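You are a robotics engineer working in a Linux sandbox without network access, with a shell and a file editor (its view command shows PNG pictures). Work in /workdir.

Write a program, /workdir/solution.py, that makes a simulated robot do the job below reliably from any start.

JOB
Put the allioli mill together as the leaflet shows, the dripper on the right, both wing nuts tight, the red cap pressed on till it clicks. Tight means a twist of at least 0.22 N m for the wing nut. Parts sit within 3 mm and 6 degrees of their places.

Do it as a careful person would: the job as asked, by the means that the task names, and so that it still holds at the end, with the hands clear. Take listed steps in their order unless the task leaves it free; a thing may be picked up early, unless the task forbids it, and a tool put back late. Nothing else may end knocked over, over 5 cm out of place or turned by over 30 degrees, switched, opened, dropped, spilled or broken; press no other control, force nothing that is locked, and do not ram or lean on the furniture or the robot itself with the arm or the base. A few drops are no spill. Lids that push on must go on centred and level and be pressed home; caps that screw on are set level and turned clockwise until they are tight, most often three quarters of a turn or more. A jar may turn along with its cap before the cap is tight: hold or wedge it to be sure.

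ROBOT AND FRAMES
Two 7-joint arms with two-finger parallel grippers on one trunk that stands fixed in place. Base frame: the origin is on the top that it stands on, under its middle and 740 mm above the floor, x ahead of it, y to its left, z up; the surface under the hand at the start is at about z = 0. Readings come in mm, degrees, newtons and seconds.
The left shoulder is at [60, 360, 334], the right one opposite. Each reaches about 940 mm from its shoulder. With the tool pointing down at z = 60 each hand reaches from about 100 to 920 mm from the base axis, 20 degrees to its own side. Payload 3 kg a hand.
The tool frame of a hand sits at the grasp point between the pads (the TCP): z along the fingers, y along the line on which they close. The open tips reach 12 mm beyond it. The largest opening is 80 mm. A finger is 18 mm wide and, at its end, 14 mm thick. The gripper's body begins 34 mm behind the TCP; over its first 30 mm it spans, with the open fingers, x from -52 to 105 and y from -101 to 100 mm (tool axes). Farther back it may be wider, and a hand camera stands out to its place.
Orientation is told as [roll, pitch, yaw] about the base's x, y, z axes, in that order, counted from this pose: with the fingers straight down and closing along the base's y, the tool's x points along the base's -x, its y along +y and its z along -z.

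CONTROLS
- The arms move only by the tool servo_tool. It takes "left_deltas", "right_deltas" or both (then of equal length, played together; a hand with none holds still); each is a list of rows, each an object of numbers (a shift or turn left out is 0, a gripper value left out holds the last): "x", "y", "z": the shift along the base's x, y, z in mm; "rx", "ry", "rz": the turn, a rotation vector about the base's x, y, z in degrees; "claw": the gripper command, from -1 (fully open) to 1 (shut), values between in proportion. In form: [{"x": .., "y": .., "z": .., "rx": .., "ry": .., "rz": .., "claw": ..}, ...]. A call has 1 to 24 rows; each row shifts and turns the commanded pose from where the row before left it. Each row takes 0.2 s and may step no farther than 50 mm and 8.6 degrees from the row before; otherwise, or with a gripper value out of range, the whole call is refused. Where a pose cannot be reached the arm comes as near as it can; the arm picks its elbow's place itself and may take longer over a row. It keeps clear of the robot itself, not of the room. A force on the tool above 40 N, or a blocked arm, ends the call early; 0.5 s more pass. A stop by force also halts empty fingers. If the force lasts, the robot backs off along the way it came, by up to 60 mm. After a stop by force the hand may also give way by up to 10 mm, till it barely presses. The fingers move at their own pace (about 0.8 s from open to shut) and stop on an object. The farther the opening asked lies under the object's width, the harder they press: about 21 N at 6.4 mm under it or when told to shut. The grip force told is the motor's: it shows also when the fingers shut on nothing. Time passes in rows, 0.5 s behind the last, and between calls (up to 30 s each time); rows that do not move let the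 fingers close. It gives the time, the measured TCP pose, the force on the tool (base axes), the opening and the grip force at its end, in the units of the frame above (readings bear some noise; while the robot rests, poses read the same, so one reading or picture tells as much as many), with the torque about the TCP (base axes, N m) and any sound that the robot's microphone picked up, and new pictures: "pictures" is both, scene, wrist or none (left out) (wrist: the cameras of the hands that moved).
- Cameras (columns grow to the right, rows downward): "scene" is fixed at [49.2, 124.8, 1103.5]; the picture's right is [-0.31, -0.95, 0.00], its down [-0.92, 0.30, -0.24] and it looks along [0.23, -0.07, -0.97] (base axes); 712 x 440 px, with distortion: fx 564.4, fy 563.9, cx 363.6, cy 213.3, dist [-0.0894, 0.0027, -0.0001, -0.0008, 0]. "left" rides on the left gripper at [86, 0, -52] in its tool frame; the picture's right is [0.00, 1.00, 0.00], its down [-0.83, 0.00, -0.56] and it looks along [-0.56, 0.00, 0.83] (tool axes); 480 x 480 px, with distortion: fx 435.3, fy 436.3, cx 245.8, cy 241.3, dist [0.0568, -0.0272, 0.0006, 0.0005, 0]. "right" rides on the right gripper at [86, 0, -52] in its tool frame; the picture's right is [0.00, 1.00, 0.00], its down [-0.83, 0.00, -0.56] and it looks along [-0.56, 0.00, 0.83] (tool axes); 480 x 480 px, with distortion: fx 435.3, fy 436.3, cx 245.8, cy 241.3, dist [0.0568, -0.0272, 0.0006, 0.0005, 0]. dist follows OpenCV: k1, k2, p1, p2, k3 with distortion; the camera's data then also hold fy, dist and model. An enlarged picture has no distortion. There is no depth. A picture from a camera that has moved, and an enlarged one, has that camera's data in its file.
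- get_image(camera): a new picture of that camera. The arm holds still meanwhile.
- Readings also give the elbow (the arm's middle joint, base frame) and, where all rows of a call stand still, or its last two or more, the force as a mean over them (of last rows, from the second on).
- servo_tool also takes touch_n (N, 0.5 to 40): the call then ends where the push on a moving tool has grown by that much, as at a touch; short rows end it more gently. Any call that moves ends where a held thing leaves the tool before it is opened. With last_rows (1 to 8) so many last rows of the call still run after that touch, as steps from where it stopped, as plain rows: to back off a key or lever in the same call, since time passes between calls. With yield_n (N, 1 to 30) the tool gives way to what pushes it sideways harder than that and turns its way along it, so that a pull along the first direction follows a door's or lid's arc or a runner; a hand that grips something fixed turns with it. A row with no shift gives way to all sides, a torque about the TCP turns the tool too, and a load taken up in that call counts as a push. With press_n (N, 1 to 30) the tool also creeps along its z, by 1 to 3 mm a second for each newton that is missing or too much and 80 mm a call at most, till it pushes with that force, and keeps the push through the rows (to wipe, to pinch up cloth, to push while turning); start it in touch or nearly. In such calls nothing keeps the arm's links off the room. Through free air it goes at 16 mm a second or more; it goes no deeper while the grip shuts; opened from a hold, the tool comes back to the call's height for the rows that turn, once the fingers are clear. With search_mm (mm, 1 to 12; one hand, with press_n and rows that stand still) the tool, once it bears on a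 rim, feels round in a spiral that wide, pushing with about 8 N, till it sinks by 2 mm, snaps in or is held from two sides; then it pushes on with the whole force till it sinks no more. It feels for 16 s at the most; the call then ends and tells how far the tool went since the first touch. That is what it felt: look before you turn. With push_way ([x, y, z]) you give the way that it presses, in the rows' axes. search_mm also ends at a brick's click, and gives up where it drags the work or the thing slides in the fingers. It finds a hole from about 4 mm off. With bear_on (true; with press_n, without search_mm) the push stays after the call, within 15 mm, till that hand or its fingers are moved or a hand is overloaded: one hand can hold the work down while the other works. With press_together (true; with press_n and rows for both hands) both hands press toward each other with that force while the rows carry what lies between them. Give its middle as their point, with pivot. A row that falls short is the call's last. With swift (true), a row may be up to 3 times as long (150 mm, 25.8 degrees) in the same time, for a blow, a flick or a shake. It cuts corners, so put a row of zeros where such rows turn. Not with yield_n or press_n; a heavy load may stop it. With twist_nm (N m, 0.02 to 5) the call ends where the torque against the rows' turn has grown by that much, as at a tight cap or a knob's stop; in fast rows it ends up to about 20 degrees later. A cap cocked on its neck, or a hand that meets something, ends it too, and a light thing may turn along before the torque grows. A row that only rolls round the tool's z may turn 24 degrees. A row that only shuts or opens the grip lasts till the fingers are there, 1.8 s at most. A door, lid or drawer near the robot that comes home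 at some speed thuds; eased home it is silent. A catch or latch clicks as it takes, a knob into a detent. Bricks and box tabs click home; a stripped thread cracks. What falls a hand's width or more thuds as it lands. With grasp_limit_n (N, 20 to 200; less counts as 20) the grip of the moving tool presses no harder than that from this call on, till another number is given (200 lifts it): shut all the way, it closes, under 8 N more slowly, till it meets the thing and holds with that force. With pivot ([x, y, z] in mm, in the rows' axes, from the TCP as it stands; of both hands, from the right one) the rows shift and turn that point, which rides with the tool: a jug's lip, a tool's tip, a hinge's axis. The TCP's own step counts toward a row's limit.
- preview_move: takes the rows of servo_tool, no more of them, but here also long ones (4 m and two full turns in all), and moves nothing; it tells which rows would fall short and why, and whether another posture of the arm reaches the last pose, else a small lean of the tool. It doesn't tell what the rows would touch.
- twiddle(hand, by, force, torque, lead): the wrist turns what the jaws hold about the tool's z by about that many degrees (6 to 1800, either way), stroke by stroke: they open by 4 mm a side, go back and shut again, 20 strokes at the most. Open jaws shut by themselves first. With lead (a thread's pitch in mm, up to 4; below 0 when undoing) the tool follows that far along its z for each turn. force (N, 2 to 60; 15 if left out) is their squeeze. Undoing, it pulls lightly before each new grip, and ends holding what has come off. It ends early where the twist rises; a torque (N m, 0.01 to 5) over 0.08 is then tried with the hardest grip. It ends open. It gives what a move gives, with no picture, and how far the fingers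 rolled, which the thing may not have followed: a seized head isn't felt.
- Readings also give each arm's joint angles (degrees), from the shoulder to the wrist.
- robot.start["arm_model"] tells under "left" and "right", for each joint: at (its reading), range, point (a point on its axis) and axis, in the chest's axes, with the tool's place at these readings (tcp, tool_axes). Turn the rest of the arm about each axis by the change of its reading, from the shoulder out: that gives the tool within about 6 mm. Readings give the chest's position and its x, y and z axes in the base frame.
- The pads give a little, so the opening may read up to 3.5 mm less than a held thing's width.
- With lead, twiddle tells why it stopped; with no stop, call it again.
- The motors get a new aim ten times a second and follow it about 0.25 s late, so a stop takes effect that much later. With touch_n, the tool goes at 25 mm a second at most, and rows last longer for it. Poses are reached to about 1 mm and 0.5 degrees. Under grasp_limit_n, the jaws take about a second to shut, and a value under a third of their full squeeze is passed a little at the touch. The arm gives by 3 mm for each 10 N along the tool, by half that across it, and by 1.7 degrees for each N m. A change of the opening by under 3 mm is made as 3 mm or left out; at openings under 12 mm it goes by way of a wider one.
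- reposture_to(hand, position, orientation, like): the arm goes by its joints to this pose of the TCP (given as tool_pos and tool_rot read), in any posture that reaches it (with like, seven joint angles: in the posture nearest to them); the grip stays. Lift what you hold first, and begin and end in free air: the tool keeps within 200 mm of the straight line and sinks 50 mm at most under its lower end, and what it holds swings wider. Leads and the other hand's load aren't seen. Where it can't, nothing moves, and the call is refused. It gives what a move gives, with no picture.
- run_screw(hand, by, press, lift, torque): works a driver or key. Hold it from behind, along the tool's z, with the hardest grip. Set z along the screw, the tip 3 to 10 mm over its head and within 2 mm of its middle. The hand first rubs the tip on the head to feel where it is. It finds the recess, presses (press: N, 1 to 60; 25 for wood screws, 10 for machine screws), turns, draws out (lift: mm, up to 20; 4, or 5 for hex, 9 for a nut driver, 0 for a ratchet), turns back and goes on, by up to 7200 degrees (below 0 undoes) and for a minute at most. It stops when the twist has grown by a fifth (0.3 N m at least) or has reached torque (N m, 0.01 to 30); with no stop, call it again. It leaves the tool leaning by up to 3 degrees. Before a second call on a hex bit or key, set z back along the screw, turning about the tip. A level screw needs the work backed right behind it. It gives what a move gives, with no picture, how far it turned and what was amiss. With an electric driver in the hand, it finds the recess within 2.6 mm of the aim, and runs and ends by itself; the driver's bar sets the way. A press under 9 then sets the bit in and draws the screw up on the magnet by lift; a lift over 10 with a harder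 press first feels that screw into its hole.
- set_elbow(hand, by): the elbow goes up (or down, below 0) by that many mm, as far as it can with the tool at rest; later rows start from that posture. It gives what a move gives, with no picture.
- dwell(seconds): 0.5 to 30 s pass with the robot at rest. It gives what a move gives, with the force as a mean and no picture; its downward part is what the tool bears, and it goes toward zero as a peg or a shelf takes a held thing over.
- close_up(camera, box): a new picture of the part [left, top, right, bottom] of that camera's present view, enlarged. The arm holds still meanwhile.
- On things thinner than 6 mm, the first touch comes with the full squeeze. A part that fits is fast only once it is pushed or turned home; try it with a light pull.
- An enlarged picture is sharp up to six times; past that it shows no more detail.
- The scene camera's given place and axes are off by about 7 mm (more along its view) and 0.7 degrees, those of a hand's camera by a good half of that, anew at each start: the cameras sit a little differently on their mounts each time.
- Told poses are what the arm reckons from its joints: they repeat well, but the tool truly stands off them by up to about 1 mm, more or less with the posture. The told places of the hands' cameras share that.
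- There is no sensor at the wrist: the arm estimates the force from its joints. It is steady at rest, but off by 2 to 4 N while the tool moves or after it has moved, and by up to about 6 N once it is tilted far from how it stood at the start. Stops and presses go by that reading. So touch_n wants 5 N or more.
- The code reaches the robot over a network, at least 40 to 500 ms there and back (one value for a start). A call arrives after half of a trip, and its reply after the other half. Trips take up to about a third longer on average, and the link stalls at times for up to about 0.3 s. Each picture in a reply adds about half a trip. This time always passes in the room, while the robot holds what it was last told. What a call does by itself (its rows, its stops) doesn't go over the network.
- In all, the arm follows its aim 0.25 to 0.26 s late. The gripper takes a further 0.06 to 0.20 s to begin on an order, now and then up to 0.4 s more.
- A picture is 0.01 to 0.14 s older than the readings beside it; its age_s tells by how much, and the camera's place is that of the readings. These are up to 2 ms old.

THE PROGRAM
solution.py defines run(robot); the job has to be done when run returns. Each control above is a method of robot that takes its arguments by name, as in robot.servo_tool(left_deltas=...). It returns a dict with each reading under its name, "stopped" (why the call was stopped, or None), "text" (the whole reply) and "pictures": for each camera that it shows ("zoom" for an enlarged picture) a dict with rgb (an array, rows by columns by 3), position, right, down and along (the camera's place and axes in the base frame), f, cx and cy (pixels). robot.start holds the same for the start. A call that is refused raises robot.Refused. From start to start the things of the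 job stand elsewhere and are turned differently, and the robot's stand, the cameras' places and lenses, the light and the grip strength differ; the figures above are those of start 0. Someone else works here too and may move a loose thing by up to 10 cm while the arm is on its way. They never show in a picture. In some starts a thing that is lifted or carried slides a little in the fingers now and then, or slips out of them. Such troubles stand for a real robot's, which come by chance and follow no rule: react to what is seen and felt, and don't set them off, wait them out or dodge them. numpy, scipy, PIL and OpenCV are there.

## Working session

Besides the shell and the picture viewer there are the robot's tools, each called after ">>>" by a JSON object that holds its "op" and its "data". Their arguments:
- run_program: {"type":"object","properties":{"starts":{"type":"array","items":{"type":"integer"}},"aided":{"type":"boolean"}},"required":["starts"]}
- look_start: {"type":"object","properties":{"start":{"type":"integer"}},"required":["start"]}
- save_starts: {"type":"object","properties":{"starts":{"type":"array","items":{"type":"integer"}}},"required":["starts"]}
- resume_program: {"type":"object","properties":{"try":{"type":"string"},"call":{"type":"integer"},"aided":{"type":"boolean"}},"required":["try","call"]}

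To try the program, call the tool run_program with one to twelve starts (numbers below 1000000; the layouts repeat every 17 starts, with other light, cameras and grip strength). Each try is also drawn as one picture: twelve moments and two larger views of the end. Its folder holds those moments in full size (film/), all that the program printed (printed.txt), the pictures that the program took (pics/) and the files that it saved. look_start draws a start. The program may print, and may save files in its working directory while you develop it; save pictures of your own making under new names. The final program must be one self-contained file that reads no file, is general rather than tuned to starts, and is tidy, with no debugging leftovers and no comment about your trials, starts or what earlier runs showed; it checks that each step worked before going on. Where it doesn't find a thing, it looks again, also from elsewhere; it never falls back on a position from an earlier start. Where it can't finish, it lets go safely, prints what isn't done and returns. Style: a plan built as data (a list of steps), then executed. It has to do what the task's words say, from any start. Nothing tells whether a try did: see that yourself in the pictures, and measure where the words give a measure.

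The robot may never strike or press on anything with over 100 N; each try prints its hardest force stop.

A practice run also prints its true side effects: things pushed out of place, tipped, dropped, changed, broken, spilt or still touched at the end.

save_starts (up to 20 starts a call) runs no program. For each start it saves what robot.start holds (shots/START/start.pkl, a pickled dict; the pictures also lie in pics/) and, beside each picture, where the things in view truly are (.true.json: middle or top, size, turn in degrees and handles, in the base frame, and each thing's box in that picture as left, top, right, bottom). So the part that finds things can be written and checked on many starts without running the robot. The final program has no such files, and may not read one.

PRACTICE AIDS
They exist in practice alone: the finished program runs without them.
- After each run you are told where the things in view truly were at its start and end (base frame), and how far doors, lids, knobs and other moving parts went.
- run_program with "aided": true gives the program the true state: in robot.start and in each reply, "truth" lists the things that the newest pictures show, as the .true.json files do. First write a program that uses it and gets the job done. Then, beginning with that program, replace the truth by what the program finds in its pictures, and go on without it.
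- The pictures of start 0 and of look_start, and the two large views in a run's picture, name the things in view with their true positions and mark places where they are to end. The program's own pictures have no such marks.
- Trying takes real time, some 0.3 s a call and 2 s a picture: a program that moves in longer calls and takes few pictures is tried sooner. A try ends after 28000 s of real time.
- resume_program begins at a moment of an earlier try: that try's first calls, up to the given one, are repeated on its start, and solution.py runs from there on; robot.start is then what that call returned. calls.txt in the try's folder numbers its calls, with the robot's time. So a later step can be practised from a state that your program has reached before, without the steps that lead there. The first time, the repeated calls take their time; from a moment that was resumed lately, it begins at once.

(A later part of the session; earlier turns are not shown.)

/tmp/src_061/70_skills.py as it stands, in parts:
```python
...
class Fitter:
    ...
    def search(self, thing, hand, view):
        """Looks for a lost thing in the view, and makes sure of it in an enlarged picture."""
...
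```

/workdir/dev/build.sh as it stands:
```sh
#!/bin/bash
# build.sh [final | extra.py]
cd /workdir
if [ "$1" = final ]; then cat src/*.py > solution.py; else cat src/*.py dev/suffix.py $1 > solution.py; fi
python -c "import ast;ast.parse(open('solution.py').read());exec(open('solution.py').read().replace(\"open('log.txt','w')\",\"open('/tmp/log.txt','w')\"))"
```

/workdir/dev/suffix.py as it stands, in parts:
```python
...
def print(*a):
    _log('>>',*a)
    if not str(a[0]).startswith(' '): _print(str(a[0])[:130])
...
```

>>> {"op": "run_program", "data": {"starts": [309,310,311,312,313,314,315,316,317,318,319,320]}}

```text
start 309: the program ran to its end; ended at 1030 s after 499 calls; force stops 0; side effects: none; picture: runs/063_start309/film.png
truly, at the start (base frame, mm): small yellow mortar middle [227.0, 226.0, 31.0], turned -80.0 degrees; splash ring middle [223.0, 378.0, 13.0], turned -79.0 degrees; mill bridge middle [438.0, 266.0, 21.0], turned -87.0 degrees; amber oil dripper middle [474.0, -254.0, 47.0], turned -101.0 degrees; dripper lid middle [308.0, -289.0, 12.0], turned -97.0 degrees; beater middle [459.0, -338.0, 97.0], turned -101.0 degrees; green crank middle [359.0, -401.0, 20.0], turned -93.0 degrees; wing nut middle [210.0, -148.0, 11.0], turned -139.0 degrees; wing nut middle [451.0, -100.0, 11.0], turned -48.0 degrees; red hub cap middle [292.0, -187.0, 9.0], turned -71.0 degrees; allioli mill leaflet middle [602.0, 84.0, 133.0], turned -89.0 degrees; beater holder middle [466.0, -298.0, 49.0], turned -101.0 degrees; bridge rest middle [438.0, 266.0, 7.0], turned -87.0 degrees
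truly, at the end (base frame, mm): small yellow mortar middle [300.0, -1.0, 49.0], turned -92.0 degrees; splash ring middle [299.0, -1.0, 86.0], turned 177.0 degrees; mill bridge middle [300.0, 0.0, 113.0], turned -90.0 degrees; amber oil dripper middle [300.0, -36.0, 129.0], turned -79.0 degrees; dripper lid middle [301.0, -36.0, 164.0], turned 23.0 degrees; beater middle [300.0, 1.0, 119.0], turned -89.0 degrees; green crank middle [300.0, 25.0, 200.0], turned -90.0 degrees; wing nut middle [300.0, -85.0, 131.0], turned -55.0 degrees; wing nut middle [300.0, 85.0, 131.0], turned -79.0 degrees; red hub cap middle [300.0, 1.0, 200.0], turned -55.0 degrees
mortar: the left hand was stopped: stopped in row 6 (left hand): the held thing left the tool; the commanded pose is now the measured one
The mill is put together.

start 310: the program ran to its end; ended at 1329 s after 635 calls; force stops 0; side effects: none; picture: runs/063_start310/film.png
truly, at the start (base frame, mm): small yellow mortar middle [269.0, 182.0, 31.0], turned -86.0 degrees; splash ring middle [331.0, 390.0, 13.0], turned -57.0 degrees; mill bridge middle [468.0, 299.0, 21.0], turned -87.0 degrees; amber oil dripper middle [430.0, -215.0, 47.0], turned -88.0 degrees; dripper lid middle [326.0, -267.0, 12.0], turned -105.0 degrees; beater middle [432.0, -300.0, 97.0], turned -88.0 degrees; green crank middle [328.0, -373.0, 20.0], turned -143.0 degrees; wing nut middle [146.0, -89.0, 11.0], turned -108.0 degrees; wing nut middle [241.0, -211.0, 11.0], turned -37.0 degrees; red hub cap middle [176.0, -326.0, 9.0], turned -98.0 degrees; beater holder middle [431.0, -260.0, 49.0], turned -88.0 degrees; allioli mill leaflet middle [610.0, -56.0, 133.0], turned -92.0 degrees; bridge rest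 middle [468.0, 299.0, 7.0], turned -87.0 degrees
truly, at the end (base frame, mm): small yellow mortar middle [300.0, 0.0, 49.0], turned -86.0 degrees; splash ring middle [301.0, 0.0, 86.0], turned -119.0 degrees; mill bridge middle [300.0, -1.0, 113.0], turned -90.0 degrees; amber oil dripper middle [300.0, -36.0, 129.0], turned -58.0 degrees; dripper lid middle [301.0, -36.0, 164.0], turned -135.0 degrees; beater middle [300.0, 0.0, 119.0], turned -90.0 degrees; green crank middle [300.0, 24.0, 200.0], turned -90.0 degrees; wing nut middle [300.0, 85.0, 131.0], turned -26.0 degrees; wing nut middle [300.0, -85.0, 131.0], turned 172.0 degrees; red hub cap middle [300.0, 0.0, 200.0], turned -116.0 degrees
left wing nut: the left hand was stopped: stopped in row 5 (left hand): the held thing left the tool; the commanded pose is now the measured one
right wing nut: the right hand was stopped: stopped in row 6 (right hand): the held thing left the tool; the commanded pose is now the measured one
right wing nut: the wing nut is not between the fingers
right wing nut: the right hand was stopped: stopped in row 12 (right hand): the held thing left the tool; the commanded pose is now the measured one
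right wing nut: the right hand was stopped: stopped in row 7 (right hand): the held thing left the tool; the commanded pose is now the measured one
The mill is put together.

start 311: the program ran to its end; ended at 716 s after 434 calls; force stops 0; side effects: none; picture: runs/063_start311/film.png
truly, at the start (base frame, mm): small yellow mortar middle [222.0, 189.0, 31.0], turned -60.0 degrees; splash ring middle [251.0, 387.0, 13.0], turned -127.0 degrees; mill bridge middle [457.0, 294.0, 21.0], turned -98.0 degrees; amber oil dripper middle [454.0, -99.0, 47.0], turned -85.0 degrees; dripper lid middle [301.0, -288.0, 12.0], turned -81.0 degrees; beater middle [462.0, -183.0, 97.0], turned -85.0 degrees; green crank middle [370.0, -369.0, 20.0], turned -107.0 degrees; wing nut middle [191.0, -103.0, 11.0], turned -137.0 degrees; wing nut middle [363.0, -208.0, 11.0], turned -50.0 degrees; red hub cap middle [292.0, -233.0, 9.0], turned -64.0 degrees; allioli mill leaflet middle [619.0, 2.0, 133.0], turned -91.0 degrees; beater holder middle [458.0, -144.0, 49.0], turned -85.0 degrees; bridge rest middle [457.0, 294.0, 7.0], turned -98.0 degrees
truly, at the end (base frame, mm): small yellow mortar middle [300.0, 0.0, 49.0], turned -59.0 degrees; splash ring middle [300.0, 0.0, 86.0], turned 173.0 degrees; mill bridge middle [300.0, 0.0, 113.0], turned -90.0 degrees; amber oil dripper middle [301.0, -35.0, 129.0], turned -70.0 degrees; dripper lid middle [301.0, -35.0, 164.0], turned -6.0 degrees; beater middle [300.0, 0.0, 119.0], turned -90.0 degrees; green crank middle [301.0, 24.0, 200.0], turned -90.0 degrees; wing nut middle [300.0, -85.0, 131.0], turned 136.0 degrees; wing nut middle [300.0, 85.0, 131.0], turned -74.0 degrees; red hub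 cap middle [300.0, 0.0, 200.0], turned -94.0 degrees
The mill is put together.

start 312: the program ran to its end; ended at 972 s after 533 calls; force stops 0; side effects: none; picture: runs/063_start312/film.png
truly, at the start (base frame, mm): small yellow mortar middle [298.0, 211.0, 31.0], turned -81.0 degrees; splash ring middle [326.0, 369.0, 13.0], turned -85.0 degrees; mill bridge middle [464.0, 301.0, 21.0], turned -81.0 degrees; amber oil dripper middle [421.0, -166.0, 47.0], turned -98.0 degrees; dripper lid middle [328.0, -272.0, 12.0], turned -105.0 degrees; beater middle [409.0, -250.0, 97.0], turned -98.0 degrees; green crank middle [323.0, -365.0, 20.0], turned -96.0 degrees; wing nut middle [188.0, -139.0, 11.0], turned -131.0 degrees; wing nut middle [298.0, -178.0, 11.0], turned -91.0 degrees; red hub cap middle [138.0, -268.0, 9.0], turned -93.0 degrees; allioli mill leaflet middle [593.0, -43.0, 133.0], turned -86.0 degrees; beater holder middle [415.0, -211.0, 49.0], turned -98.0 degrees; bridge rest middle [464.0, 301.0, 7.0], turned -81.0 degrees
truly, at the end (base frame, mm): small yellow mortar middle [300.0, 0.0, 49.0], turned -96.0 degrees; splash ring middle [301.0, 0.0, 86.0], turned -145.0 degrees; mill bridge middle [300.0, 0.0, 113.0], turned -90.0 degrees; amber oil dripper middle [300.0, -35.0, 129.0], turned -99.0 degrees; dripper lid middle [300.0, -35.0, 164.0], turned -135.0 degrees; beater middle [300.0, 0.0, 119.0], turned -89.0 degrees; green crank middle [300.0, 25.0, 200.0], turned -90.0 degrees; wing nut middle [300.0, 85.0, 131.0], turned -90.0 degrees; wing nut middle [300.0, -85.0, 131.0], turned 174.0 degrees; red hub cap middle [300.0, 0.0, 200.0], turned -124.0 degrees
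The mill is put together.

start 313: the program ran to its end; ended at 736 s after 438 calls; force stops 0; side effects: none; picture: runs/063_start313/film.png
truly, at the start (base frame, mm): small yellow mortar middle [241.0, 198.0, 31.0], turned -106.0 degrees; splash ring middle [312.0, 388.0, 13.0], turned -112.0 degrees; mill bridge middle [434.0, 250.0, 21.0], turned -89.0 degrees; amber oil dripper middle [453.0, -183.0, 47.0], turned -101.0 degrees; dripper lid middle [328.0, -157.0, 12.0], turned -73.0 degrees; beater middle [438.0, -266.0, 97.0], turned -101.0 degrees; green crank middle [391.0, -395.0, 20.0], turned -93.0 degrees; wing nut middle [357.0, -220.0, 11.0], turned -81.0 degrees; red hub cap middle [362.0, -271.0, 9.0], turned -127.0 degrees; beater holder middle [445.0, -227.0, 49.0], turned -101.0 degrees; allioli mill leaflet middle [613.0, -35.0, 133.0], turned -90.0 degrees
truly, at the end (base frame, mm): small yellow mortar middle [300.0, 0.0, 49.0], turned -121.0 degrees; splash ring middle [300.0, 0.0, 86.0], turned -80.0 degrees; mill bridge middle [300.0, 0.0, 113.0], turned -90.0 degrees; amber oil dripper middle [301.0, -36.0, 129.0], turned -55.0 degrees; dripper lid middle [301.0, -36.0, 164.0], turned -118.0 degrees; beater middle [301.0, -1.0, 119.0], turned -90.0 degrees; green crank middle [301.0, 24.0, 200.0], turned -90.0 degrees; wing nut middle [300.0, -85.0, 131.0], turned -16.0 degrees; wing nut middle [300.0, 85.0, 131.0], turned -124.0 degrees; red hub cap middle [301.0, -1.0, 200.0], turned 98.0 degrees
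The mill is put together.

start 314: the program ran to its end; ended at 736 s after 445 calls; force stops 0; side effects: none; picture: runs/063_start314/film.png
truly, at the start (base frame, mm): small yellow mortar middle [320.0, 205.0, 31.0], turned -103.0 degrees; splash ring middle [245.0, 347.0, 13.0], turned -91.0 degrees; mill bridge middle [435.0, 234.0, 21.0], turned -91.0 degrees; amber oil dripper middle [417.0, -241.0, 47.0], turned -95.0 degrees; dripper lid middle [330.0, -176.0, 12.0], turned -108.0 degrees; beater middle [410.0, -325.0, 97.0], turned -95.0 degrees; green crank middle [280.0, -377.0, 20.0], turned -99.0 degrees; wing nut middle [255.0, -190.0, 11.0], turned -77.0 degrees; wing nut middle [421.0, -157.0, 11.0], turned -54.0 degrees; red hub cap middle [284.0, -267.0, 9.0], turned -109.0 degrees; allioli mill leaflet middle [612.0, 41.0, 133.0], turned -94.0 degrees; beater holder middle [413.0, -285.0, 49.0], turned -95.0 degrees; bridge rest middle [435.0, 234.0, 7.0], turned -91.0 degrees
truly, at the end (base frame, mm): small yellow mortar middle [300.0, 0.0, 49.0], turned -118.0 degrees; splash ring middle [301.0, 0.0, 86.0], turned -135.0 degrees; mill bridge middle [300.0, 0.0, 113.0], turned -90.0 degrees; amber oil dripper middle [301.0, -35.0, 129.0], turned -66.0 degrees; dripper lid middle [301.0, -35.0, 164.0], turned -95.0 degrees; beater middle [300.0, 1.0, 119.0], turned -91.0 degrees; green crank middle [301.0, 25.0, 200.0], turned -91.0 degrees; wing nut middle [300.0, -85.0, 131.0], turned -54.0 degrees; wing nut middle [300.0, 85.0, 131.0], turned 146.0 degrees; red hub cap middle [300.0, 1.0, 200.0], turned -95.0 degrees
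The mill is put together.

start 315: the program ran to its end; ended at 952 s after 532 calls; force stops 0; side effects: none; picture: runs/063_start315/film.png
truly, at the start (base frame, mm): small yellow mortar middle [312.0, 212.0, 31.0], turned -85.0 degrees; splash ring middle [354.0, 362.0, 13.0], turned -112.0 degrees; mill bridge middle [515.0, 275.0, 21.0], turned -57.0 degrees; amber oil dripper middle [402.0, -227.0, 47.0], turned -88.0 degrees; dripper lid middle [314.0, -263.0, 12.0], turned -92.0 degrees; beater middle [405.0, -311.0, 97.0], turned -88.0 degrees; green crank middle [315.0, -346.0, 20.0], turned -138.0 degrees; wing nut middle [189.0, -125.0, 11.0], turned -78.0 degrees; wing nut middle [237.0, -180.0, 11.0], turned -76.0 degrees; red hub cap middle [242.0, -340.0, 9.0], turned -80.0 degrees; bridge rest middle [515.0, 275.0, 7.0], turned -57.0 degrees; allioli mill leaflet middle [585.0, -91.0, 133.0], turned -82.0 degrees; beater holder middle [404.0, -271.0, 49.0], turned -88.0 degrees
truly, at the end (base frame, mm): small yellow mortar middle [300.0, 0.0, 49.0], turned -99.0 degrees; splash ring middle [301.0, -1.0, 86.0], turned -125.0 degrees; mill bridge middle [300.0, -1.0, 113.0], turned -90.0 degrees; amber oil dripper middle [301.0, -37.0, 129.0], turned -58.0 degrees; dripper lid middle [302.0, -37.0, 164.0], turned -167.0 degrees; beater middle [301.0, -1.0, 119.0], turned -90.0 degrees; green crank middle [301.0, 23.0, 200.0], turned -90.0 degrees; wing nut middle [300.0, -85.0, 131.0], turned 119.0 degrees; wing nut middle [300.0, 85.0, 131.0], turned -66.0 degrees; red hub cap middle [301.0, -1.0, 200.0], turned -168.0 degrees
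right wing nut: the wing nut is not where it was
The mill is put together.

start 316: the program ran to its end; ended at 952 s after 502 calls; force stops 1, the hardest at 40 N; side effects: none; picture: runs/063_start316/film.png
truly, at the start (base frame, mm): small yellow mortar middle [241.0, 202.0, 31.0], turned -93.0 degrees; splash ring middle [381.0, 306.0, 13.0], turned -86.0 degrees; mill bridge middle [502.0, 280.0, 21.0], turned -81.0 degrees; amber oil dripper middle [411.0, -278.0, 47.0], turned -95.0 degrees; dripper lid middle [211.0, -174.0, 12.0], turned -89.0 degrees; beater middle [403.0, -363.0, 97.0], turned -95.0 degrees; green crank middle [195.0, -255.0, 20.0], turned -125.0 degrees; wing nut middle [139.0, -119.0, 11.0], turned -116.0 degrees; wing nut middle [287.0, -205.0, 11.0], turned -95.0 degrees; red hub cap middle [339.0, -193.0, 9.0], turned -127.0 degrees; beater holder middle [407.0, -323.0, 49.0], turned -95.0 degrees; allioli mill leaflet middle [590.0, -54.0, 133.0], turned -88.0 degrees; bridge rest middle [502.0, 280.0, 7.0], turned -81.0 degrees
truly, at the end (base frame, mm): small yellow mortar middle [300.0, 0.0, 49.0], turned -109.0 degrees; splash ring middle [301.0, 0.0, 86.0], turned -130.0 degrees; mill bridge middle [300.0, 0.0, 113.0], turned -90.0 degrees; amber oil dripper middle [300.0, -35.0, 129.0], turned -65.0 degrees; dripper lid middle [300.0, -35.0, 164.0], turned -164.0 degrees; beater middle [300.0, 0.0, 119.0], turned -89.0 degrees; green crank middle [300.0, 24.0, 200.0], turned -89.0 degrees; wing nut middle [300.0, -85.0, 131.0], turned 168.0 degrees; wing nut middle [300.0, 85.0, 131.0], turned 143.0 degrees; red hub cap middle [300.0, 0.0, 200.0], turned -112.0 degrees
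The mill is put together.

start 317: the program ran to its end; ended at 729 s after 434 calls; force stops 0; side effects: none; picture: runs/063_start317/film.png
truly, at the start (base frame, mm): small yellow mortar middle [298.0, 315.0, 31.0], turned -102.0 degrees; splash ring middle [211.0, 457.0, 13.0], turned -76.0 degrees; mill bridge middle [423.0, 352.0, 21.0], turned -84.0 degrees; amber oil dripper middle [411.0, -117.0, 47.0], turned -61.0 degrees; dripper lid middle [324.0, -187.0, 12.0], turned -104.0 degrees; beater middle [453.0, -192.0, 97.0], turned -61.0 degrees; green crank middle [185.0, -200.0, 20.0], turned -98.0 degrees; wing nut middle [140.0, 35.0, 11.0], turned -122.0 degrees; wing nut middle [254.0, -82.0, 11.0], turned -70.0 degrees; red hub cap middle [265.0, -167.0, 9.0], turned -121.0 degrees; allioli mill leaflet middle [599.0, 171.0, 133.0], turned -84.0 degrees; beater holder middle [433.0, -157.0, 49.0], turned -61.0 degrees; bridge rest middle [423.0, 352.0, 7.0], turned -84.0 degrees
truly, at the end (base frame, mm): small yellow mortar middle [300.0, 100.0, 49.0], turned -75.0 degrees; splash ring middle [301.0, 101.0, 86.0], turned -164.0 degrees; mill bridge middle [301.0, 101.0, 113.0], turned -90.0 degrees; amber oil dripper middle [301.0, 65.0, 129.0], turned -61.0 degrees; dripper lid middle [302.0, 65.0, 164.0], turned -59.0 degrees; beater middle [301.0, 100.0, 119.0], turned -90.0 degrees; green crank middle [301.0, 125.0, 200.0], turned -91.0 degrees; wing nut middle [300.0, 15.0, 131.0], turned 154.0 degrees; wing nut middle [300.0, 185.0, 131.0], turned 149.0 degrees; red hub cap middle [301.0, 100.0, 200.0], turned -115.0 degrees
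The mill is put together.

start 318: the program ran to its end; ended at 1041 s after 531 calls; force stops 0; side effects: none; picture: runs/063_start318/film.png
truly, at the start (base frame, mm): small yellow mortar middle [302.0, 191.0, 31.0], turned -81.0 degrees; splash ring middle [265.0, 368.0, 13.0], turned -84.0 degrees; mill bridge middle [427.0, 306.0, 21.0], turned -97.0 degrees; amber oil dripper middle [422.0, -126.0, 47.0], turned -108.0 degrees; dripper lid middle [303.0, -293.0, 12.0], turned -111.0 degrees; beater middle [395.0, -207.0, 97.0], turned -108.0 degrees; green crank middle [420.0, -392.0, 20.0], turned -130.0 degrees; wing nut middle [249.0, -205.0, 11.0], turned -107.0 degrees; wing nut middle [291.0, -174.0, 11.0], turned -86.0 degrees; red hub cap middle [143.0, -192.0, 9.0], turned -56.0 degrees; allioli mill leaflet middle [607.0, 82.0, 133.0], turned -91.0 degrees; beater holder middle [407.0, -169.0, 49.0], turned -108.0 degrees; bridge rest middle [427.0, 306.0, 7.0], turned -97.0 degrees
truly, at the end (base frame, mm): small yellow mortar middle [300.0, 0.0, 49.0], turned -99.0 degrees; splash ring middle [300.0, 0.0, 86.0], turned -161.0 degrees; mill bridge middle [300.0, 0.0, 113.0], turned -90.0 degrees; amber oil dripper middle [300.0, -35.0, 129.0], turned -123.0 degrees; dripper lid middle [301.0, -35.0, 164.0], turned -140.0 degrees; beater middle [301.0, 0.0, 119.0], turned -90.0 degrees; green crank middle [301.0, 24.0, 200.0], turned -90.0 degrees; wing nut middle [300.0, 85.0, 131.0], turned -78.0 degrees; wing nut middle [300.0, -85.0, 131.0], turned 152.0 degrees; red hub cap middle [301.0, 0.0, 200.0], turned -70.0 degrees
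right wing nut: the right hand was stopped: stopped in row 6 (right hand): the held thing left the tool; the commanded pose is now the measured one
right wing nut: the wing nut is not where it was
The mill is put together.

start 319: the program ran to its end; ended at 917 s after 462 calls; force stops 0; side effects: none; picture: runs/063_start319/film.png
truly, at the start (base frame, mm): small yellow mortar middle [325.0, 192.0, 31.0], turned -84.0 degrees; splash ring middle [268.0, 387.0, 13.0], turned -85.0 degrees; mill bridge middle [484.0, 281.0, 21.0], turned -86.0 degrees; amber oil dripper middle [419.0, -185.0, 47.0], turned -93.0 degrees; dripper lid middle [285.0, -211.0, 12.0], turned -74.0 degrees; beater middle [415.0, -270.0, 97.0], turned -93.0 degrees; green crank middle [197.0, -285.0, 20.0], turned -111.0 degrees; wing nut middle [432.0, -108.0, 11.0], turned -51.0 degrees; red hub cap middle [364.0, -357.0, 9.0], turned -99.0 degrees; allioli mill leaflet middle [573.0, -47.0, 133.0], turned -90.0 degrees; beater holder middle [417.0, -230.0, 49.0], turned -93.0 degrees; bridge rest middle [484.0, 281.0, 7.0], turned -86.0 degrees
truly, at the end (base frame, mm): small yellow mortar middle [300.0, 0.0, 49.0], turned -100.0 degrees; splash ring middle [301.0, 0.0, 86.0], turned -159.0 degrees; mill bridge middle [300.0, 0.0, 113.0], turned -90.0 degrees; amber oil dripper middle [300.0, -35.0, 129.0], turned -47.0 degrees; dripper lid middle [300.0, -34.0, 164.0], turned -59.0 degrees; beater middle [301.0, 1.0, 119.0], turned -90.0 degrees; green crank middle [300.0, 25.0, 200.0], turned -90.0 degrees; wing nut middle [300.0, 85.0, 131.0], turned 49.0 degrees; wing nut middle [300.0, -85.0, 131.0], turned 155.0 degrees; red hub cap middle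 [301.0, 1.0, 200.0], turned -54.0 degrees
crank: the crank is not between the fingers
The mill is put together.

start 320: the program ran to its end; ended at 810 s after 468 calls; force stops 0; side effects: none; picture: runs/063_start320/film.png
truly, at the start (base frame, mm): small yellow mortar middle [239.0, 215.0, 31.0], turned -60.0 degrees; splash ring middle [270.0, 377.0, 13.0], turned -113.0 degrees; mill bridge middle [429.0, 276.0, 21.0], turned -98.0 degrees; amber oil dripper middle [499.0, -230.0, 47.0], turned -91.0 degrees; dripper lid middle [325.0, -261.0, 12.0], turned -121.0 degrees; beater middle [498.0, -315.0, 97.0], turned -91.0 degrees; green crank middle [267.0, -397.0, 20.0], turned -118.0 degrees; wing nut middle [228.0, -162.0, 11.0], turned -107.0 degrees; wing nut middle [427.0, -159.0, 11.0], turned -48.0 degrees; red hub cap middle [382.0, -216.0, 9.0], turned -102.0 degrees; allioli mill leaflet middle [588.0, 60.0, 133.0], turned -89.0 degrees; beater holder middle [499.0, -275.0, 49.0], turned -91.0 degrees; bridge rest middle [429.0, 276.0, 7.0], turned -98.0 degrees
truly, at the end (base frame, mm): small yellow mortar middle [300.0, 0.0, 49.0], turned -58.0 degrees; splash ring middle [301.0, 0.0, 86.0], turned 173.0 degrees; mill bridge middle [300.0, 0.0, 113.0], turned -90.0 degrees; amber oil dripper middle [300.0, -35.0, 129.0], turned -61.0 degrees; dripper lid middle [301.0, -35.0, 164.0], turned -76.0 degrees; beater middle [301.0, -1.0, 119.0], turned -90.0 degrees; green crank middle [301.0, 24.0, 200.0], turned -90.0 degrees; wing nut middle [300.0, -85.0, 131.0], turned -58.0 degrees; wing nut middle [300.0, 85.0, 131.0], turned -63.0 degrees; red hub cap middle [301.0, -1.0, 200.0], turned -56.0 degrees
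The mill is put together.
```

```bash
cd /workdir/runs/063_start316; ls; ls pics | wc -l; head -5 calls.txt | cut -c1-260; grep -n -i "stop\|force" calls.txt | cut -c1-260 | head -50
```

```text
calls.txt
film
film.png
pics
printed.txt
solution.py
196
1 2.5 s servo_tool
2 4.7 s servo_tool
3 7.1 s servo_tool
4 7.4 s get_image
5 9.7 s servo_tool
```

View /workdir/runs/063_start316/film.png

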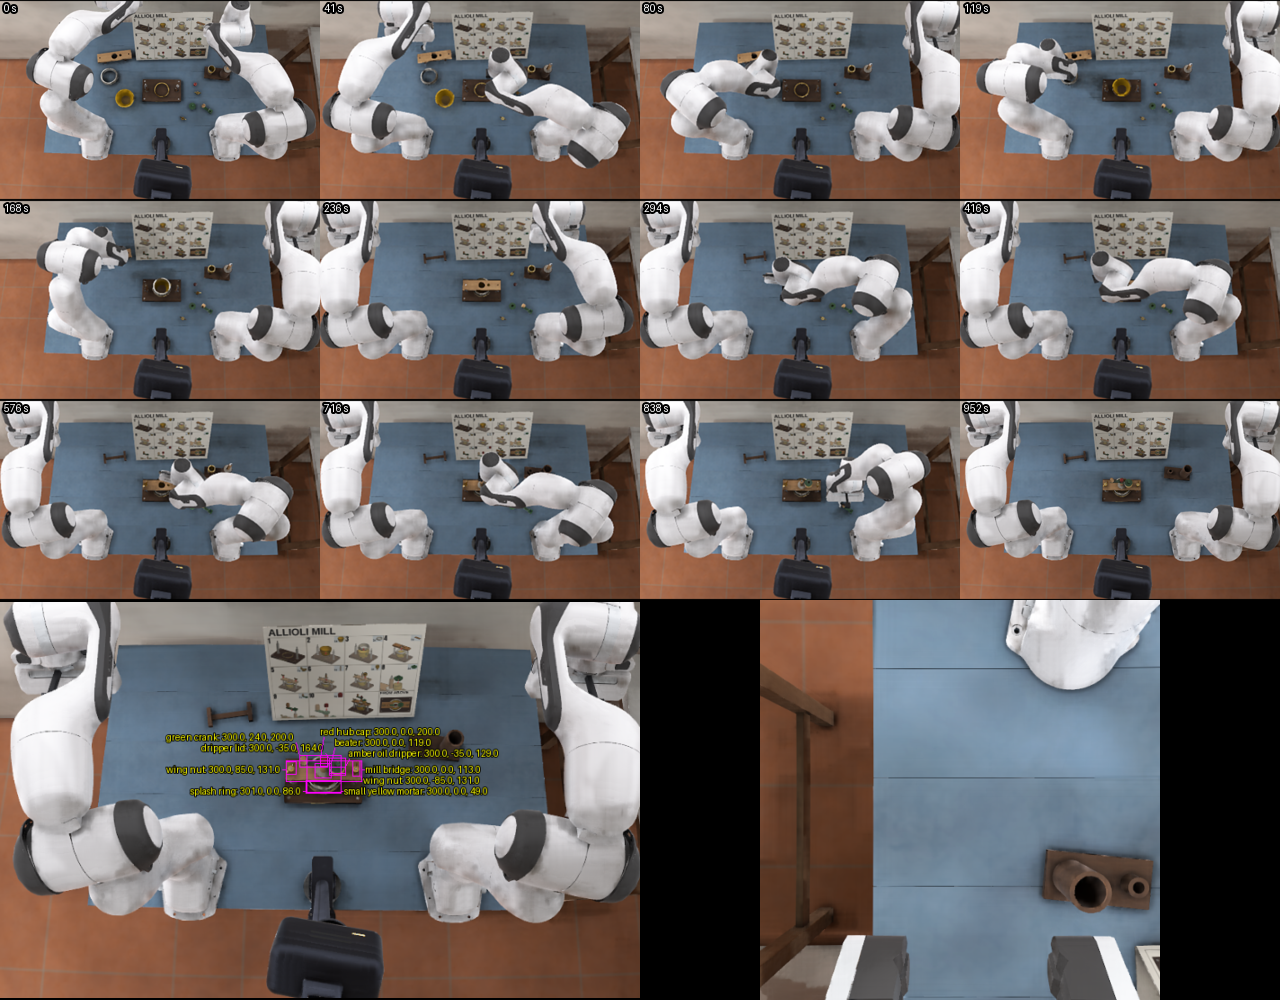

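```bash
cd /workdir; cat dev/suffix.py | head -90; dev/build.sh; awk '{t=$2; if (t-p>9) print prev, "->", $0; p=t; prev=$0}' runs/063_start316/calls.txt | head -40
```

```text
# ======== dev only
import pickle as _pk, time as _tm, os as _os, traceback as _tb
_LOG=open('log.txt','w'); _N=[0]; _ST={'t':0,'truth':None,'call':0,'pic':0}
def _log(*a):
    _LOG.write('[%3d %5.0f] '%(_ST['call'],_ST['t'])+' '.join(str(x) for x in a)+'\n'); _LOG.flush()
_print=print
def print(*a):
    _log('>>',*a)
    if not str(a[0]).startswith(' '): _print(str(a[0])[:130])
def _r(v,n=1): return np.round(np.asarray(v,float),n).tolist()
_fit=fit; _QUIET=[0]
def _overlay(view,shape,pose,blockers,sunk,name):
    im=cv2.resize(view.rgb.astype(np.uint8),None,fx=1.5,fy=1.5,interpolation=cv2.INTER_CUBIC)
    s=Sight(view,shape,lambda c:view.camera.inverse()@pose,blockers,sunk); _,px,_=s.trace(None)
    for u in px: cv2.circle(im,tuple(np.round(((u+0.5)*1.5-0.5)*4).astype(int)),3,(255,0,255),-1,cv2.LINE_AA,2)
    cv2.imwrite(name,im[::-1,::-1,::-1],[1,88])
def _name(shape):
    return next((k for k,v in globals().items() if (isinstance(v,Kind) and v.shape is shape) or v is shape),'x')
def fit(views, shape, pose, spread, blockers=(), sunk=-1.0, about=None):
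    m=_fit(views,shape,pose,spread,blockers,sunk,about)
    if not _QUIET[0]:
        _N[0]+=1; nm=_name(shape); ab=about or pose
        _overlay(views[-1],shape,m.pose,blockers,sunk,'f%03d_%s.jpg'%(_N[0],nm))
        _pk.dump(dict(views=[v.raw for v in views],shape=nm,pose=(pose.p,pose.R),spread=spread,blockers=[(_name(s),p.p,p.R) for s,p in blockers],sunk=sunk,about=about and (about.p,about.R),truth=_ST['truth']),open('f%03d.pkl'%_N[0],'wb'))
        _log('  fit f%03d'%_N[0],nm,'p',_r(m.pose.p),'yaw %.1f tilt %.1f'%(m.pose.yaw,m.pose.tilt),'d',_r(ab.R.T@(m.pose.p-pose.p)),_r(ab.R.T@turn_vector(m.pose.R@pose.R.T)),'sup %.2f'%m.support)
    return m
_align=align
def align(sights,spread):
    c=_align(sights,spread)
    if len(spread)>6:
        _N[0]+=1; _pk.dump(dict(views=[s.view.raw for s in sights],base=[(p.p,p.R) for p in [sights[0].view.told@sights[0].placing(np.zeros(len(spread)))]][0],change=c),open('c%03d.pkl'%_N[0],'wb'))
        _log('  calib support',_r([s.support(c)[0] for s in sights],2))
    return c
_seek=seek
def seek(views,kind,*a,**k):
    _QUIET[0]+=1; t=_tm.time(); ms=_seek(views,kind,*a,**k); _QUIET[0]-=1
    if not _QUIET[0]: _log('  seek',kind.name,[(_r(m.pose.p),round(m.pose.yaw),round(m.support,2)) for m in ms],'%.1fs'%(_tm.time()-t))
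    return ms
_view=Hand.view
def _v(self,picture):
    v=_view(self,picture); v.raw=(_ST['picfile'],{k:x for k,x in picture.items() if k!='rgb'},self.mount.copy(),self.pose.p,self.pose.R,self.opening); return v
Hand.view=_v
class _Spy:
    def __init__(s,r): s.r=r; s.start=r.start; s.Refused=r.Refused
    def __getattr__(s,n):
        def f(**k):
            rep=getattr(s.r,n)(**k); _ST['call']+=1
            if rep.get('truth'): _ST['truth']=rep['truth']
            if 't' in rep: _ST['t']=rep['t']
            for c,p in (rep.get('pictures') or {}).items():
                _ST['pic']+=1; _ST['picfile']='p%03d.png'%_ST['pic']; cv2.imwrite(_ST['picfile'],np.asarray(p['rgb'])[...,::-1])
            h=k.get('hand') or ('left' if 'left_deltas' in k else 'right')
            extra=[l for l in rep['text'].split('\n') if not re.match(r'(t:|head pan|left_|right_|chest|left joints|right joints|taken)',l)]
            opts={a:b for a,b in k.items() if 'deltas' not in a and a not in('position','orientation','like','push_way')}
            if n=='preview_move':
                if 'fall short' in rep['text']: _log('   preview',h,rep['text'][:170].replace('\n',' '))
            elif h+'_tool_pos' in rep and 'camera' not in k:
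                _log('   ',n[:5],h[0],len(k.get(h+'_deltas',[])),opts or '',rep[h+'_tool_pos'],rep[h+'_tool_rot'],'F',rep[h+'_ft_force'],'Mz',rep[h+'_moment'][2],'op',rep[h+'_opening'],[round(x) for x in rep[h+'_joint angles']] if len(k.get(h+'_deltas',[0]*9))>8 else '','STOP' if rep['stopped'] else '',' | '.join(extra)[:400].replace('stopped: stopped in','').replace('the force on the tool changed by as much as was asked; the commanded pose now lies on the row\'s line, as far along as the tool got','touch'))
            return rep
        return f
def _wrap(cls,name,show):
    g=getattr(cls,name)
    def f(self,*a,**k):
        t=_tm.time(); r=g(self,*a,**k); _log(' '+name,show(self,r,*a),'%.1fs'%(_tm.time()-t)); return r
    setattr(cls,name,f)
_wrap(Fitter,'calibrate',lambda s,r,h:(h.name,_r(h.mount,2),_r(h.mill.p,2),round(h.mill.yaw,2)))
_wrap(Fitter,'approach',lambda s,g,*a:(g.thing.kind.name,g.hand.name,g.thing.kind.lying and g.thing.kind.lying[2:],'pinch',[q is g.pinch for q in g.thing.kind.pinches].index(True),g.yaw,round(g.pinch.width),_r(g.pinch.at,0),'yaw',round(hand_yaw(g.tool)),'lean',g.lean,'open',g.opening,'room %.1f strain %.2f'%(s.room.hand_room(g.hand,g.tool,g.opening,[g.thing]),strain(g.hand,g.tool))))
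_wrap(Fitter,'measure',lambda s,p,h,t:('CHECK',t.kind.name,_r(p.p-t.pose.p),round(p.tilt,1),round(wrap(p.yaw-s.base.pose.yaw),1)))
def _P(p): return p and (p.p.tolist(),p.R.tolist())
_KN={id(v):k for k,v in list(globals().items()) if isinstance(v,Kind)}
def _dump(F,name):
    st=dict(call=_ST['call'],things=[(_KN[id(part_of(t.kind))],_P(t.pose),{k:v for k,v in vars(t).items() if k not in('kind','pose') and isinstance(v,(bool,int,float))}) for t in F.room.things],fitted={k:F.room.things.index(t) for k,t in F.fitted.items()},base=F.room.things.index(F.base),
        hands={n:dict(mount=h.mount.tolist(),home=_P(h.home),berth=_P(h.berth),mill=_P(h.mill),aim=_P(h.aim)) for n,h in F.hands.items()})
    open('state_%s.txt'%name.replace(' ','_'),'w').write(repr(st))
def _restore(F,st):
    F.room=Room(F.hands.values()); F.room.things=[]
    for k,p,d in st['things']: vars(F.room.add(globals()[k],Pose(*p))).update(d)
    for t in F.room.things:
        if t.loose and t.kind.rest and abs(t.pose.p[2]-t.kind.rest)<1: t.stand=(F.room.all(BRIDGE_REST if t.kind is BRIDGE else HOLDER)+[None])[0]
    F.room.all(MAST) or F.room.add(MAST,Pose())
    F.base=F.room.things[st['base']]; F.fitted={k:F.room.things[i] for k,i in st['fitted'].items()}
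    for n,d in st['hands'].items():
        h=F.hands[n]; h.mount=np.array(d['mount']); h.home,h.mill,h.aim,h.berth=[Pose(*d[k]) for k in('home','mill','aim','berth')]; h.grasp=Grasp(None,h,NUT.pinches[0])
    _ST['call']=st['call']
_perform=Fitter.perform
def _pf(self,action,step):
    _log('>>',step.name); self.base and _dump(self,step.name); r=_perform(self,action,step)
    w={'splash ring':'ring','left wing nut':'nut','right wing nut':'nut','left nut tight':'nut','right nut tight':'nut','red cap':'cap','dripper':'oil dripper'}.get(step.name,step.name)
```

>>> {"op": "run_program", "data": {"starts": [316]}}

```text
start 316: the program ran to its end; ended at 947 s after 506 calls; force stops 0; side effects: none; picture: runs/064_start316/film.png
truly, at the start (base frame, mm): small yellow mortar middle [241.0, 202.0, 31.0], turned -93.0 degrees; splash ring middle [381.0, 306.0, 13.0], turned -86.0 degrees; mill bridge middle [502.0, 280.0, 21.0], turned -81.0 degrees; amber oil dripper middle [411.0, -278.0, 47.0], turned -95.0 degrees; dripper lid middle [211.0, -174.0, 12.0], turned -89.0 degrees; beater middle [403.0, -363.0, 97.0], turned -95.0 degrees; green crank middle [195.0, -255.0, 20.0], turned -125.0 degrees; wing nut middle [139.0, -119.0, 11.0], turned -116.0 degrees; wing nut middle [287.0, -205.0, 11.0], turned -95.0 degrees; red hub cap middle [339.0, -193.0, 9.0], turned -127.0 degrees; beater holder middle [407.0, -323.0, 49.0], turned -95.0 degrees; allioli mill leaflet middle [590.0, -54.0, 133.0], turned -88.0 degrees; bridge rest middle [502.0, 280.0, 7.0], turned -81.0 degrees
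truly, at the end (base frame, mm): small yellow mortar middle [300.0, 0.0, 49.0], turned -107.0 degrees; splash ring middle [301.0, -1.0, 86.0], turned -129.0 degrees; mill bridge middle [299.0, 1.0, 113.0], turned -90.0 degrees; amber oil dripper middle [299.0, -34.0, 129.0], turned -66.0 degrees; dripper lid middle [299.0, -34.0, 164.0], turned -164.0 degrees; beater middle [299.0, 1.0, 119.0], turned -91.0 degrees; green crank middle [300.0, 25.0, 200.0], turned -91.0 degrees; wing nut middle [300.0, -85.0, 131.0], turned 119.0 degrees; wing nut middle [300.0, 85.0, 131.0], turned 145.0 degrees; red hub cap middle [299.0, 1.0, 200.0], turned -112.0 degrees
right wing nut: there is no free spot for the wing nut
The mill is put together.
```

```bash
cd /workdir/runs; grep ">>" 064_start316/log.txt; python - <<'E'
import re,glob
import numpy as np
# largest forces in dev logs
rows=[]
for f in glob.glob('06[1-4]_start*/log.txt')+glob.glob('05[68]_start*/log.txt'):
    step=''
    for l in open(f):
        if '>>' in l and ':' not in l: step=l.split('>>')[1].strip()
        m=re.search(r' F \[([^\]]*)\]',l)
        if m:
            F=np.array(eval(m.group(1))); n=np.linalg.norm(F)
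            if n>22: rows.append((n,f.split('/')[0],step,l.strip()[:230]))
rows.sort(reverse=True)
print(len(rows))
for r in rows[:25]: print('%.0f'%r[0],*r[1:])
E
```

```text
[  0     0] >> finding the parts
[ 34    57] >> mortar
[ 63    98] >> splash ring
[ 86   133] >> bridge
[116   187] >> left wing nut
[166   264] >> left nut tight
[199   391] >> right wing nut
[238   424] >> right wing nut: there is no free spot for the wing nut
[287   523] >> right nut tight
[321   648] >> beater
[345   688] >> dripper
[373   728] >> dripper lid
[425   816] >> crank
[475   897] >> red cap
[499   935] >> crank to the left
[506   947] >> The mill is put together.
1
32 056_start266 crank [485   986]     servo r 22  [402.6, -301.4, 38.9] [-2.1, 0.5, 83.3] F [-3.5, 0.1, 32.3] Mz 0.27 op 17.6 [21, 14, -6, 164, 16, 1, -84]
```

```bash
cd /workdir/runs; awk '{printf "%s:%.1f:%s ", $1,$2-p,substr($4,1,2); p=$2} END{print ""}' 063_start316/calls.txt | fold -w 220
```

```text
1:2.5:se 2:2.2:se 3:2.4:se 4:0.3:ge 5:2.3:se 6:0.3:ge 7:2.8:se 8:0.4:ge 9:2.4:se 10:0.3:ge 11:2.2:se 12:0.4:ge 13:2.4:se 14:0.3:ge 15:6.5:se 16:0.3:ge 17:0.6:pr 18:2.8:se 19:0.3:ge 20:2.9:se 21:0.3:ge 22:2.9:se 23:0.4:ge
 24:2.4:se 25:0.3:ge 26:2.3:se 27:0.3:ge 28:2.4:se 29:0.4:ge 30:6.2:se 31:0.4:ge 32:0.5:pr 33:2.8:se 34:0.4:ge 35:4.4:pr 36:2.4:se 37:1.1:se 38:0.3:ge 39:0.7:pr 40:1.5:se 41:3.4:se 42:0.3:ge 43:3.7:cl 44:5.6:pr 45:1.1:se
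 46:1.8:se 47:0.3:ge 48:1.9:se 49:2.6:se 50:0.4:ge 51:1.2:se 52:1.5:se 53:1.4:se 54:0.4:pr 55:4.6:se 56:0.3:ge 57:0.5:cl 58:1.8:se 59:2.5:se 60:1.5:se 61:1.2:se 62:1.2:se 63:0.4:ge 64:0.6:pr 65:4.0:se 66:1.7:se 67:0.3:ge
 68:0.7:pr 69:1.6:se 70:3.1:se 71:0.3:ge 72:2.1:se 73:2.4:se 74:0.3:ge 75:1.3:se 76:1.0:se 77:1.1:se 78:1.4:se 79:1.2:se 80:0.4:pr 81:5.3:se 82:0.3:ge 83:0.5:cl 84:1.8:se 85:2.5:se 86:1.4:se 87:1.4:se 88:1.3:se 89:0.3:ge
 90:0.7:pr 91:3.8:se 92:1.6:se 93:0.4:ge 94:0.6:pr 95:1.2:se 96:3.9:se 97:0.3:ge 98:1.9:se 99:2.6:se 100:0.4:ge 101:1.3:se 102:1.0:se 103:1.9:se 104:1.3:se 105:0.3:pr 106:4.7:se 107:0.3:ge 108:0.5:cl 109:1.8:se 110:1.0:s
e 111:1.0:se 112:1.1:se 113:1.7:se 114:1.8:se 115:4.6:se 116:1.0:se 117:1.2:se 118:1.5:se 119:1.2:se 120:0.3:ge 121:0.7:pr 122:4.0:se 123:0.4:pr 124:2.4:se 125:1.0:se 126:0.4:ge 127:1.2:pr 128:1.6:se 129:3.3:se 130:0.3:g
e 131:2.1:se 132:2.5:se 133:0.3:ge 134:1.3:se 135:1.4:se 136:1.4:se 137:0.9:pr 138:3.6:se 139:2.4:se 140:1.3:se 141:1.2:se 142:1.2:se 143:0.4:pr 144:4.4:se 145:1.7:se 146:0.3:ge 147:1.2:pr 148:1.4:se 149:5.1:se 150:0.3:g
e 151:2.1:se 152:2.4:se 153:0.3:ge 154:1.3:se 155:1.1:se 156:1.0:se 157:1.2:se 158:1.4:se 159:0.5:pr 160:5.7:se 161:1.2:se 162:0.4:ge 163:0.5:cl 164:1.8:se 165:1.0:se 166:1.1:se 167:2.0:se 168:1.3:se 169:1.2:se 170:1.2:s
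e 171:0.4:ge 172:0.7:ge 173:6.4:se 174:2.1:se 175:1.2:se 176:4.6:se 177:3.5:se 178:5.4:se 179:3.4:se 180:5.0:se 181:3.5:se 182:5.2:se 183:3.4:se 184:5.5:se 185:3.4:se 186:7.7:se 187:3.4:se 188:6.0:se 189:3.2:se 190:7.2:s
e 191:3.5:se 192:5.2:se 193:3.4:se 194:5.3:se 195:3.4:se 196:5.2:se 197:3.5:se 198:5.2:se 199:3.6:se 200:3.7:se 201:1.0:se 202:1.0:se 203:1.0:se 204:1.1:se 205:1.0:se 206:1.1:se 207:1.0:se 208:1.0:se 209:1.0:se 210:1.1:s
e 211:2.0:se 212:1.0:se 213:1.6:se 214:1.0:se 215:1.1:se 216:1.0:se 217:2.3:se 218:1.9:se 219:0.3:ge 220:0.7:pr 221:4.5:se 222:1.4:se 223:0.3:ge 224:1.1:pr 225:2.6:se 226:0.6:pr 227:1.4:se 228:5.7:se 229:3.0:se 230:0.4:g
e 231:2.1:se 232:2.4:se 233:0.4:ge 234:1.3:se 235:1.0:se 236:1.9:se 237:1.5:se 238:4.3:pr 239:5.6:se 240:3.0:se 241:2.3:se 242:1.2:se 243:1.4:se 244:1.3:se 245:0.3:pr 246:5.5:se 247:0.3:pr 248:2.4:se 249:1.1:se 250:0.3:g
e 251:0.9:pr 252:1.5:se 253:4.2:se 254:0.3:ge 255:0.8:pr 256:1.0:se 257:1.7:se 258:0.3:ge 259:2.0:se 260:2.6:se 261:0.3:ge 262:1.3:se 263:1.5:se 264:1.4:se 265:0.4:pr 266:4.8:se 267:0.4:ge 268:0.5:cl 269:2.0:se 270:1.0:s
e 271:2.1:se 272:1.4:se 273:1.2:se 274:1.3:se 275:0.3:ge 276:0.7:ge 277:6.3:se 278:1.4:se 279:2.1:se 280:1.2:se 281:5.2:se 282:3.3:se 283:5.6:se 284:3.4:se 285:5.8:se 286:3.4:se 287:5.3:se 288:3.6:se 289:5.2:se 290:3.5:s
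e 291:7.6:se 292:3.8:se 293:5.2:se 294:3.3:se 295:5.2:se 296:3.5:se 297:5.2:se 298:3.4:se 299:5.3:se 300:3.5:se 301:7.6:se 302:3.5:se 303:5.7:se 304:3.4:se 305:2.9:se 306:1.1:se 307:0.9:se 308:1.6:se 309:1.8:se 310:1.9:s
e 311:0.3:ge 312:0.7:pr 313:5.1:se 314:1.4:se 315:0.3:ge 316:1.0:pr 317:1.5:se 318:3.0:se 319:0.4:ge 320:2.0:se 321:2.6:se 322:0.4:ge 323:1.2:se 324:1.1:se 325:1.0:se 326:1.4:se 327:1.5:se 328:0.3:pr 329:5.1:se 330:0.3:g
e 331:0.5:cl 332:2.1:se 333:1.1:se 334:1.0:se 335:4.4:se 336:2.8:se 337:1.4:se 338:1.2:se 339:1.3:se 340:0.3:ge 341:0.9:pr 342:3.0:se 343:1.4:se 344:0.4:ge 345:0.7:pr 346:1.5:se 347:3.2:se 348:0.3:ge 349:1.9:se 350:2.5:s
e 351:0.3:ge 352:1.5:se 353:1.4:se 354:0.4:pr 355:4.7:se 356:0.4:ge 357:0.6:cl 358:1.8:se 359:1.0:se 360:1.0:se 361:3.7:se 362:1.2:se 363:1.2:se 364:1.3:se 365:0.3:ge 366:0.6:pr 367:4.0:se 368:1.5:se 369:0.3:ge 370:0.8:p
r 371:2.4:se 372:0.7:pr 373:1.3:se 374:5.6:se 375:1.2:se 376:0.4:ge 377:2.0:se 378:2.5:se 379:0.3:ge 380:1.3:se 381:1.2:se 382:1.5:se 383:2.7:pr 384:4.2:se 385:2.6:se 386:1.3:se 387:1.2:se 388:1.2:se 389:0.4:pr 390:5.6:s
e 391:2.5:se 392:0.3:pr 393:2.4:se 394:1.1:se 395:0.3:ge 396:0.8:pr 397:1.4:se 398:4.2:se 399:0.4:ge 400:2.1:se 401:2.6:se 402:0.3:ge 403:1.7:se 404:1.4:se 405:0.4:pr 406:4.2:se 407:0.4:ge 408:0.5:cl 409:1.8:se 410:1.1:s
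e 411:1.0:se 412:1.0:se 413:2.4:se 414:2.9:se 415:2.4:se 416:1.4:se 417:1.2:se 418:0.4:ge 419:0.6:pr 420:4.0:se 421:1.6:se 422:0.4:ge 423:0.7:pr 424:1.6:se 425:3.3:se 426:0.3:ge 427:2.1:se 428:2.4:se 429:0.4:ge 430:1.5:s
e 431:1.4:se 432:2.4:pr 433:5.6:se 434:1.1:se 435:2.7:se 436:1.4:se 437:1.3:se 438:1.2:se 439:0.4:pr 440:4.6:se 441:1.6:se 442:0.4:ge 443:0.6:pr 444:1.5:se 445:3.4:se 446:0.3:ge 447:2.0:se 448:2.4:se 449:0.3:ge 450:1.3:s
e 451:1.3:se 452:1.4:se 453:0.5:pr 454:5.6:se 455:2.0:se 456:0.4:ge 457:0.5:cl 458:2.1:se 459:1.0:se 460:1.1:se 461:1.0:se 462:3.7:se 463:1.2:se 464:1.4:se 465:1.3:se 466:0.3:ge 467:0.6:pr 468:4.0:se 469:1.6:se 470:0.4:g
e 471:0.6:pr 472:1.6:se 473:3.7:se 474:0.3:ge 475:2.1:se 476:2.4:se 477:0.3:ge 478:1.3:se 479:1.1:se 480:1.1:se 481:1.2:se 482:1.4:se 483:0.4:pr 484:4.3:se 485:0.3:ge 486:0.5:cl 487:2.0:se 488:1.0:se 489:1.1:se 490:2.5:s
e 491:2.8:se 492:1.9:se 493:1.3:se 494:1.2:se 495:0.3:ge 496:1.5:se 497:1.0:se 498:0.4:ge 499:1.3:se 500:3.2:se 501:0.4:pr 502:4.0:se 
```

```bash
cd /workdir; cat > solution.py <<'E'
def run(robot):
    s = robot.start
    print({k: s.get(k) for k in ('t', 'stopped', 'right_tool_pos', 'right_tool_rot', 'right_ft_force', 'right_moment', 'right_opening', 'right_joint angles')})
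    print(s['text'][-400:])
    robot.get_image(camera='right')
E
```

```text
(no output)
```

>>> {"op": "resume_program", "data": {"try": "063_start316", "call": 211}}

```text
start 316: the program ran to its end; ended at 406 s after 1 calls; force stops 0; side effects: none; picture: runs/065_start316/film.png
truly, at the start (base frame, mm): small yellow mortar middle [241.0, 202.0, 31.0], turned -93.0 degrees; splash ring middle [381.0, 306.0, 13.0], turned -86.0 degrees; mill bridge middle [502.0, 280.0, 21.0], turned -81.0 degrees; amber oil dripper middle [411.0, -278.0, 47.0], turned -95.0 degrees; dripper lid middle [211.0, -174.0, 12.0], turned -89.0 degrees; beater middle [403.0, -363.0, 97.0], turned -95.0 degrees; green crank middle [195.0, -255.0, 20.0], turned -125.0 degrees; wing nut middle [139.0, -119.0, 11.0], turned -116.0 degrees; wing nut middle [287.0, -205.0, 11.0], turned -95.0 degrees; red hub cap middle [339.0, -193.0, 9.0], turned -127.0 degrees; beater holder middle [407.0, -323.0, 49.0], turned -95.0 degrees; allioli mill leaflet middle [590.0, -54.0, 133.0], turned -88.0 degrees; bridge rest middle [502.0, 280.0, 7.0], turned -81.0 degrees
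truly, at the end (base frame, mm): small yellow mortar middle [300.0, 0.0, 49.0], turned -109.0 degrees; splash ring middle [301.0, 0.0, 86.0], turned -130.0 degrees; mill bridge middle [300.0, 0.0, 113.0], turned -90.0 degrees; dripper lid middle [211.0, -174.0, 12.0], turned -89.0 degrees; green crank middle [195.0, -255.0, 20.0], turned -125.0 degrees; wing nut middle [139.0, -119.0, 11.0], turned -116.0 degrees; wing nut middle [300.0, 85.0, 131.0], turned 158.0 degrees; bridge rest middle [502.0, 280.0, 7.0], turned -81.0 degrees; allioli mill leaflet middle [590.0, -54.0, 133.0], turned -88.0 degrees
{'t': 405.7, 'stopped': 'stopped in row 1 (right hand): the held thing left the tool; the commanded pose is now the measured one', 'right_tool_pos': [301.9, 84.6, 135.5], 'right_tool_rot': [0.1, 0.3, 119.8], 'right_ft_force': [0.6, 1.0, 0.9], 'right_moment': [-0.09, -0.01, 0.03], 'right_opening': 22.0, 'right_joint angles': [23.7, 15.2, 36.5, 135.8, -16.8, 33.3, -46.3]}
g: 22.0
right_grasp_force: 0.1
right_joint angles: [23.7, 15.2, 36.5, 135.8, -16.8, 33.3, -46.3]
right_elbow: [175.0, -256.2, 622.0]
right joints allow a turn about the tool's z of: [170.0, -190.0]
chest position: [-0.1, 0.2, 334.1]
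chest axes: [[1.0, 0.0, 0.0], [0.0, 1.0, 0.0], [0.0, 0.0, 1.0]]
stopped in row 1 (right hand): the held thing left the tool; the commanded pose is now the measured one
```

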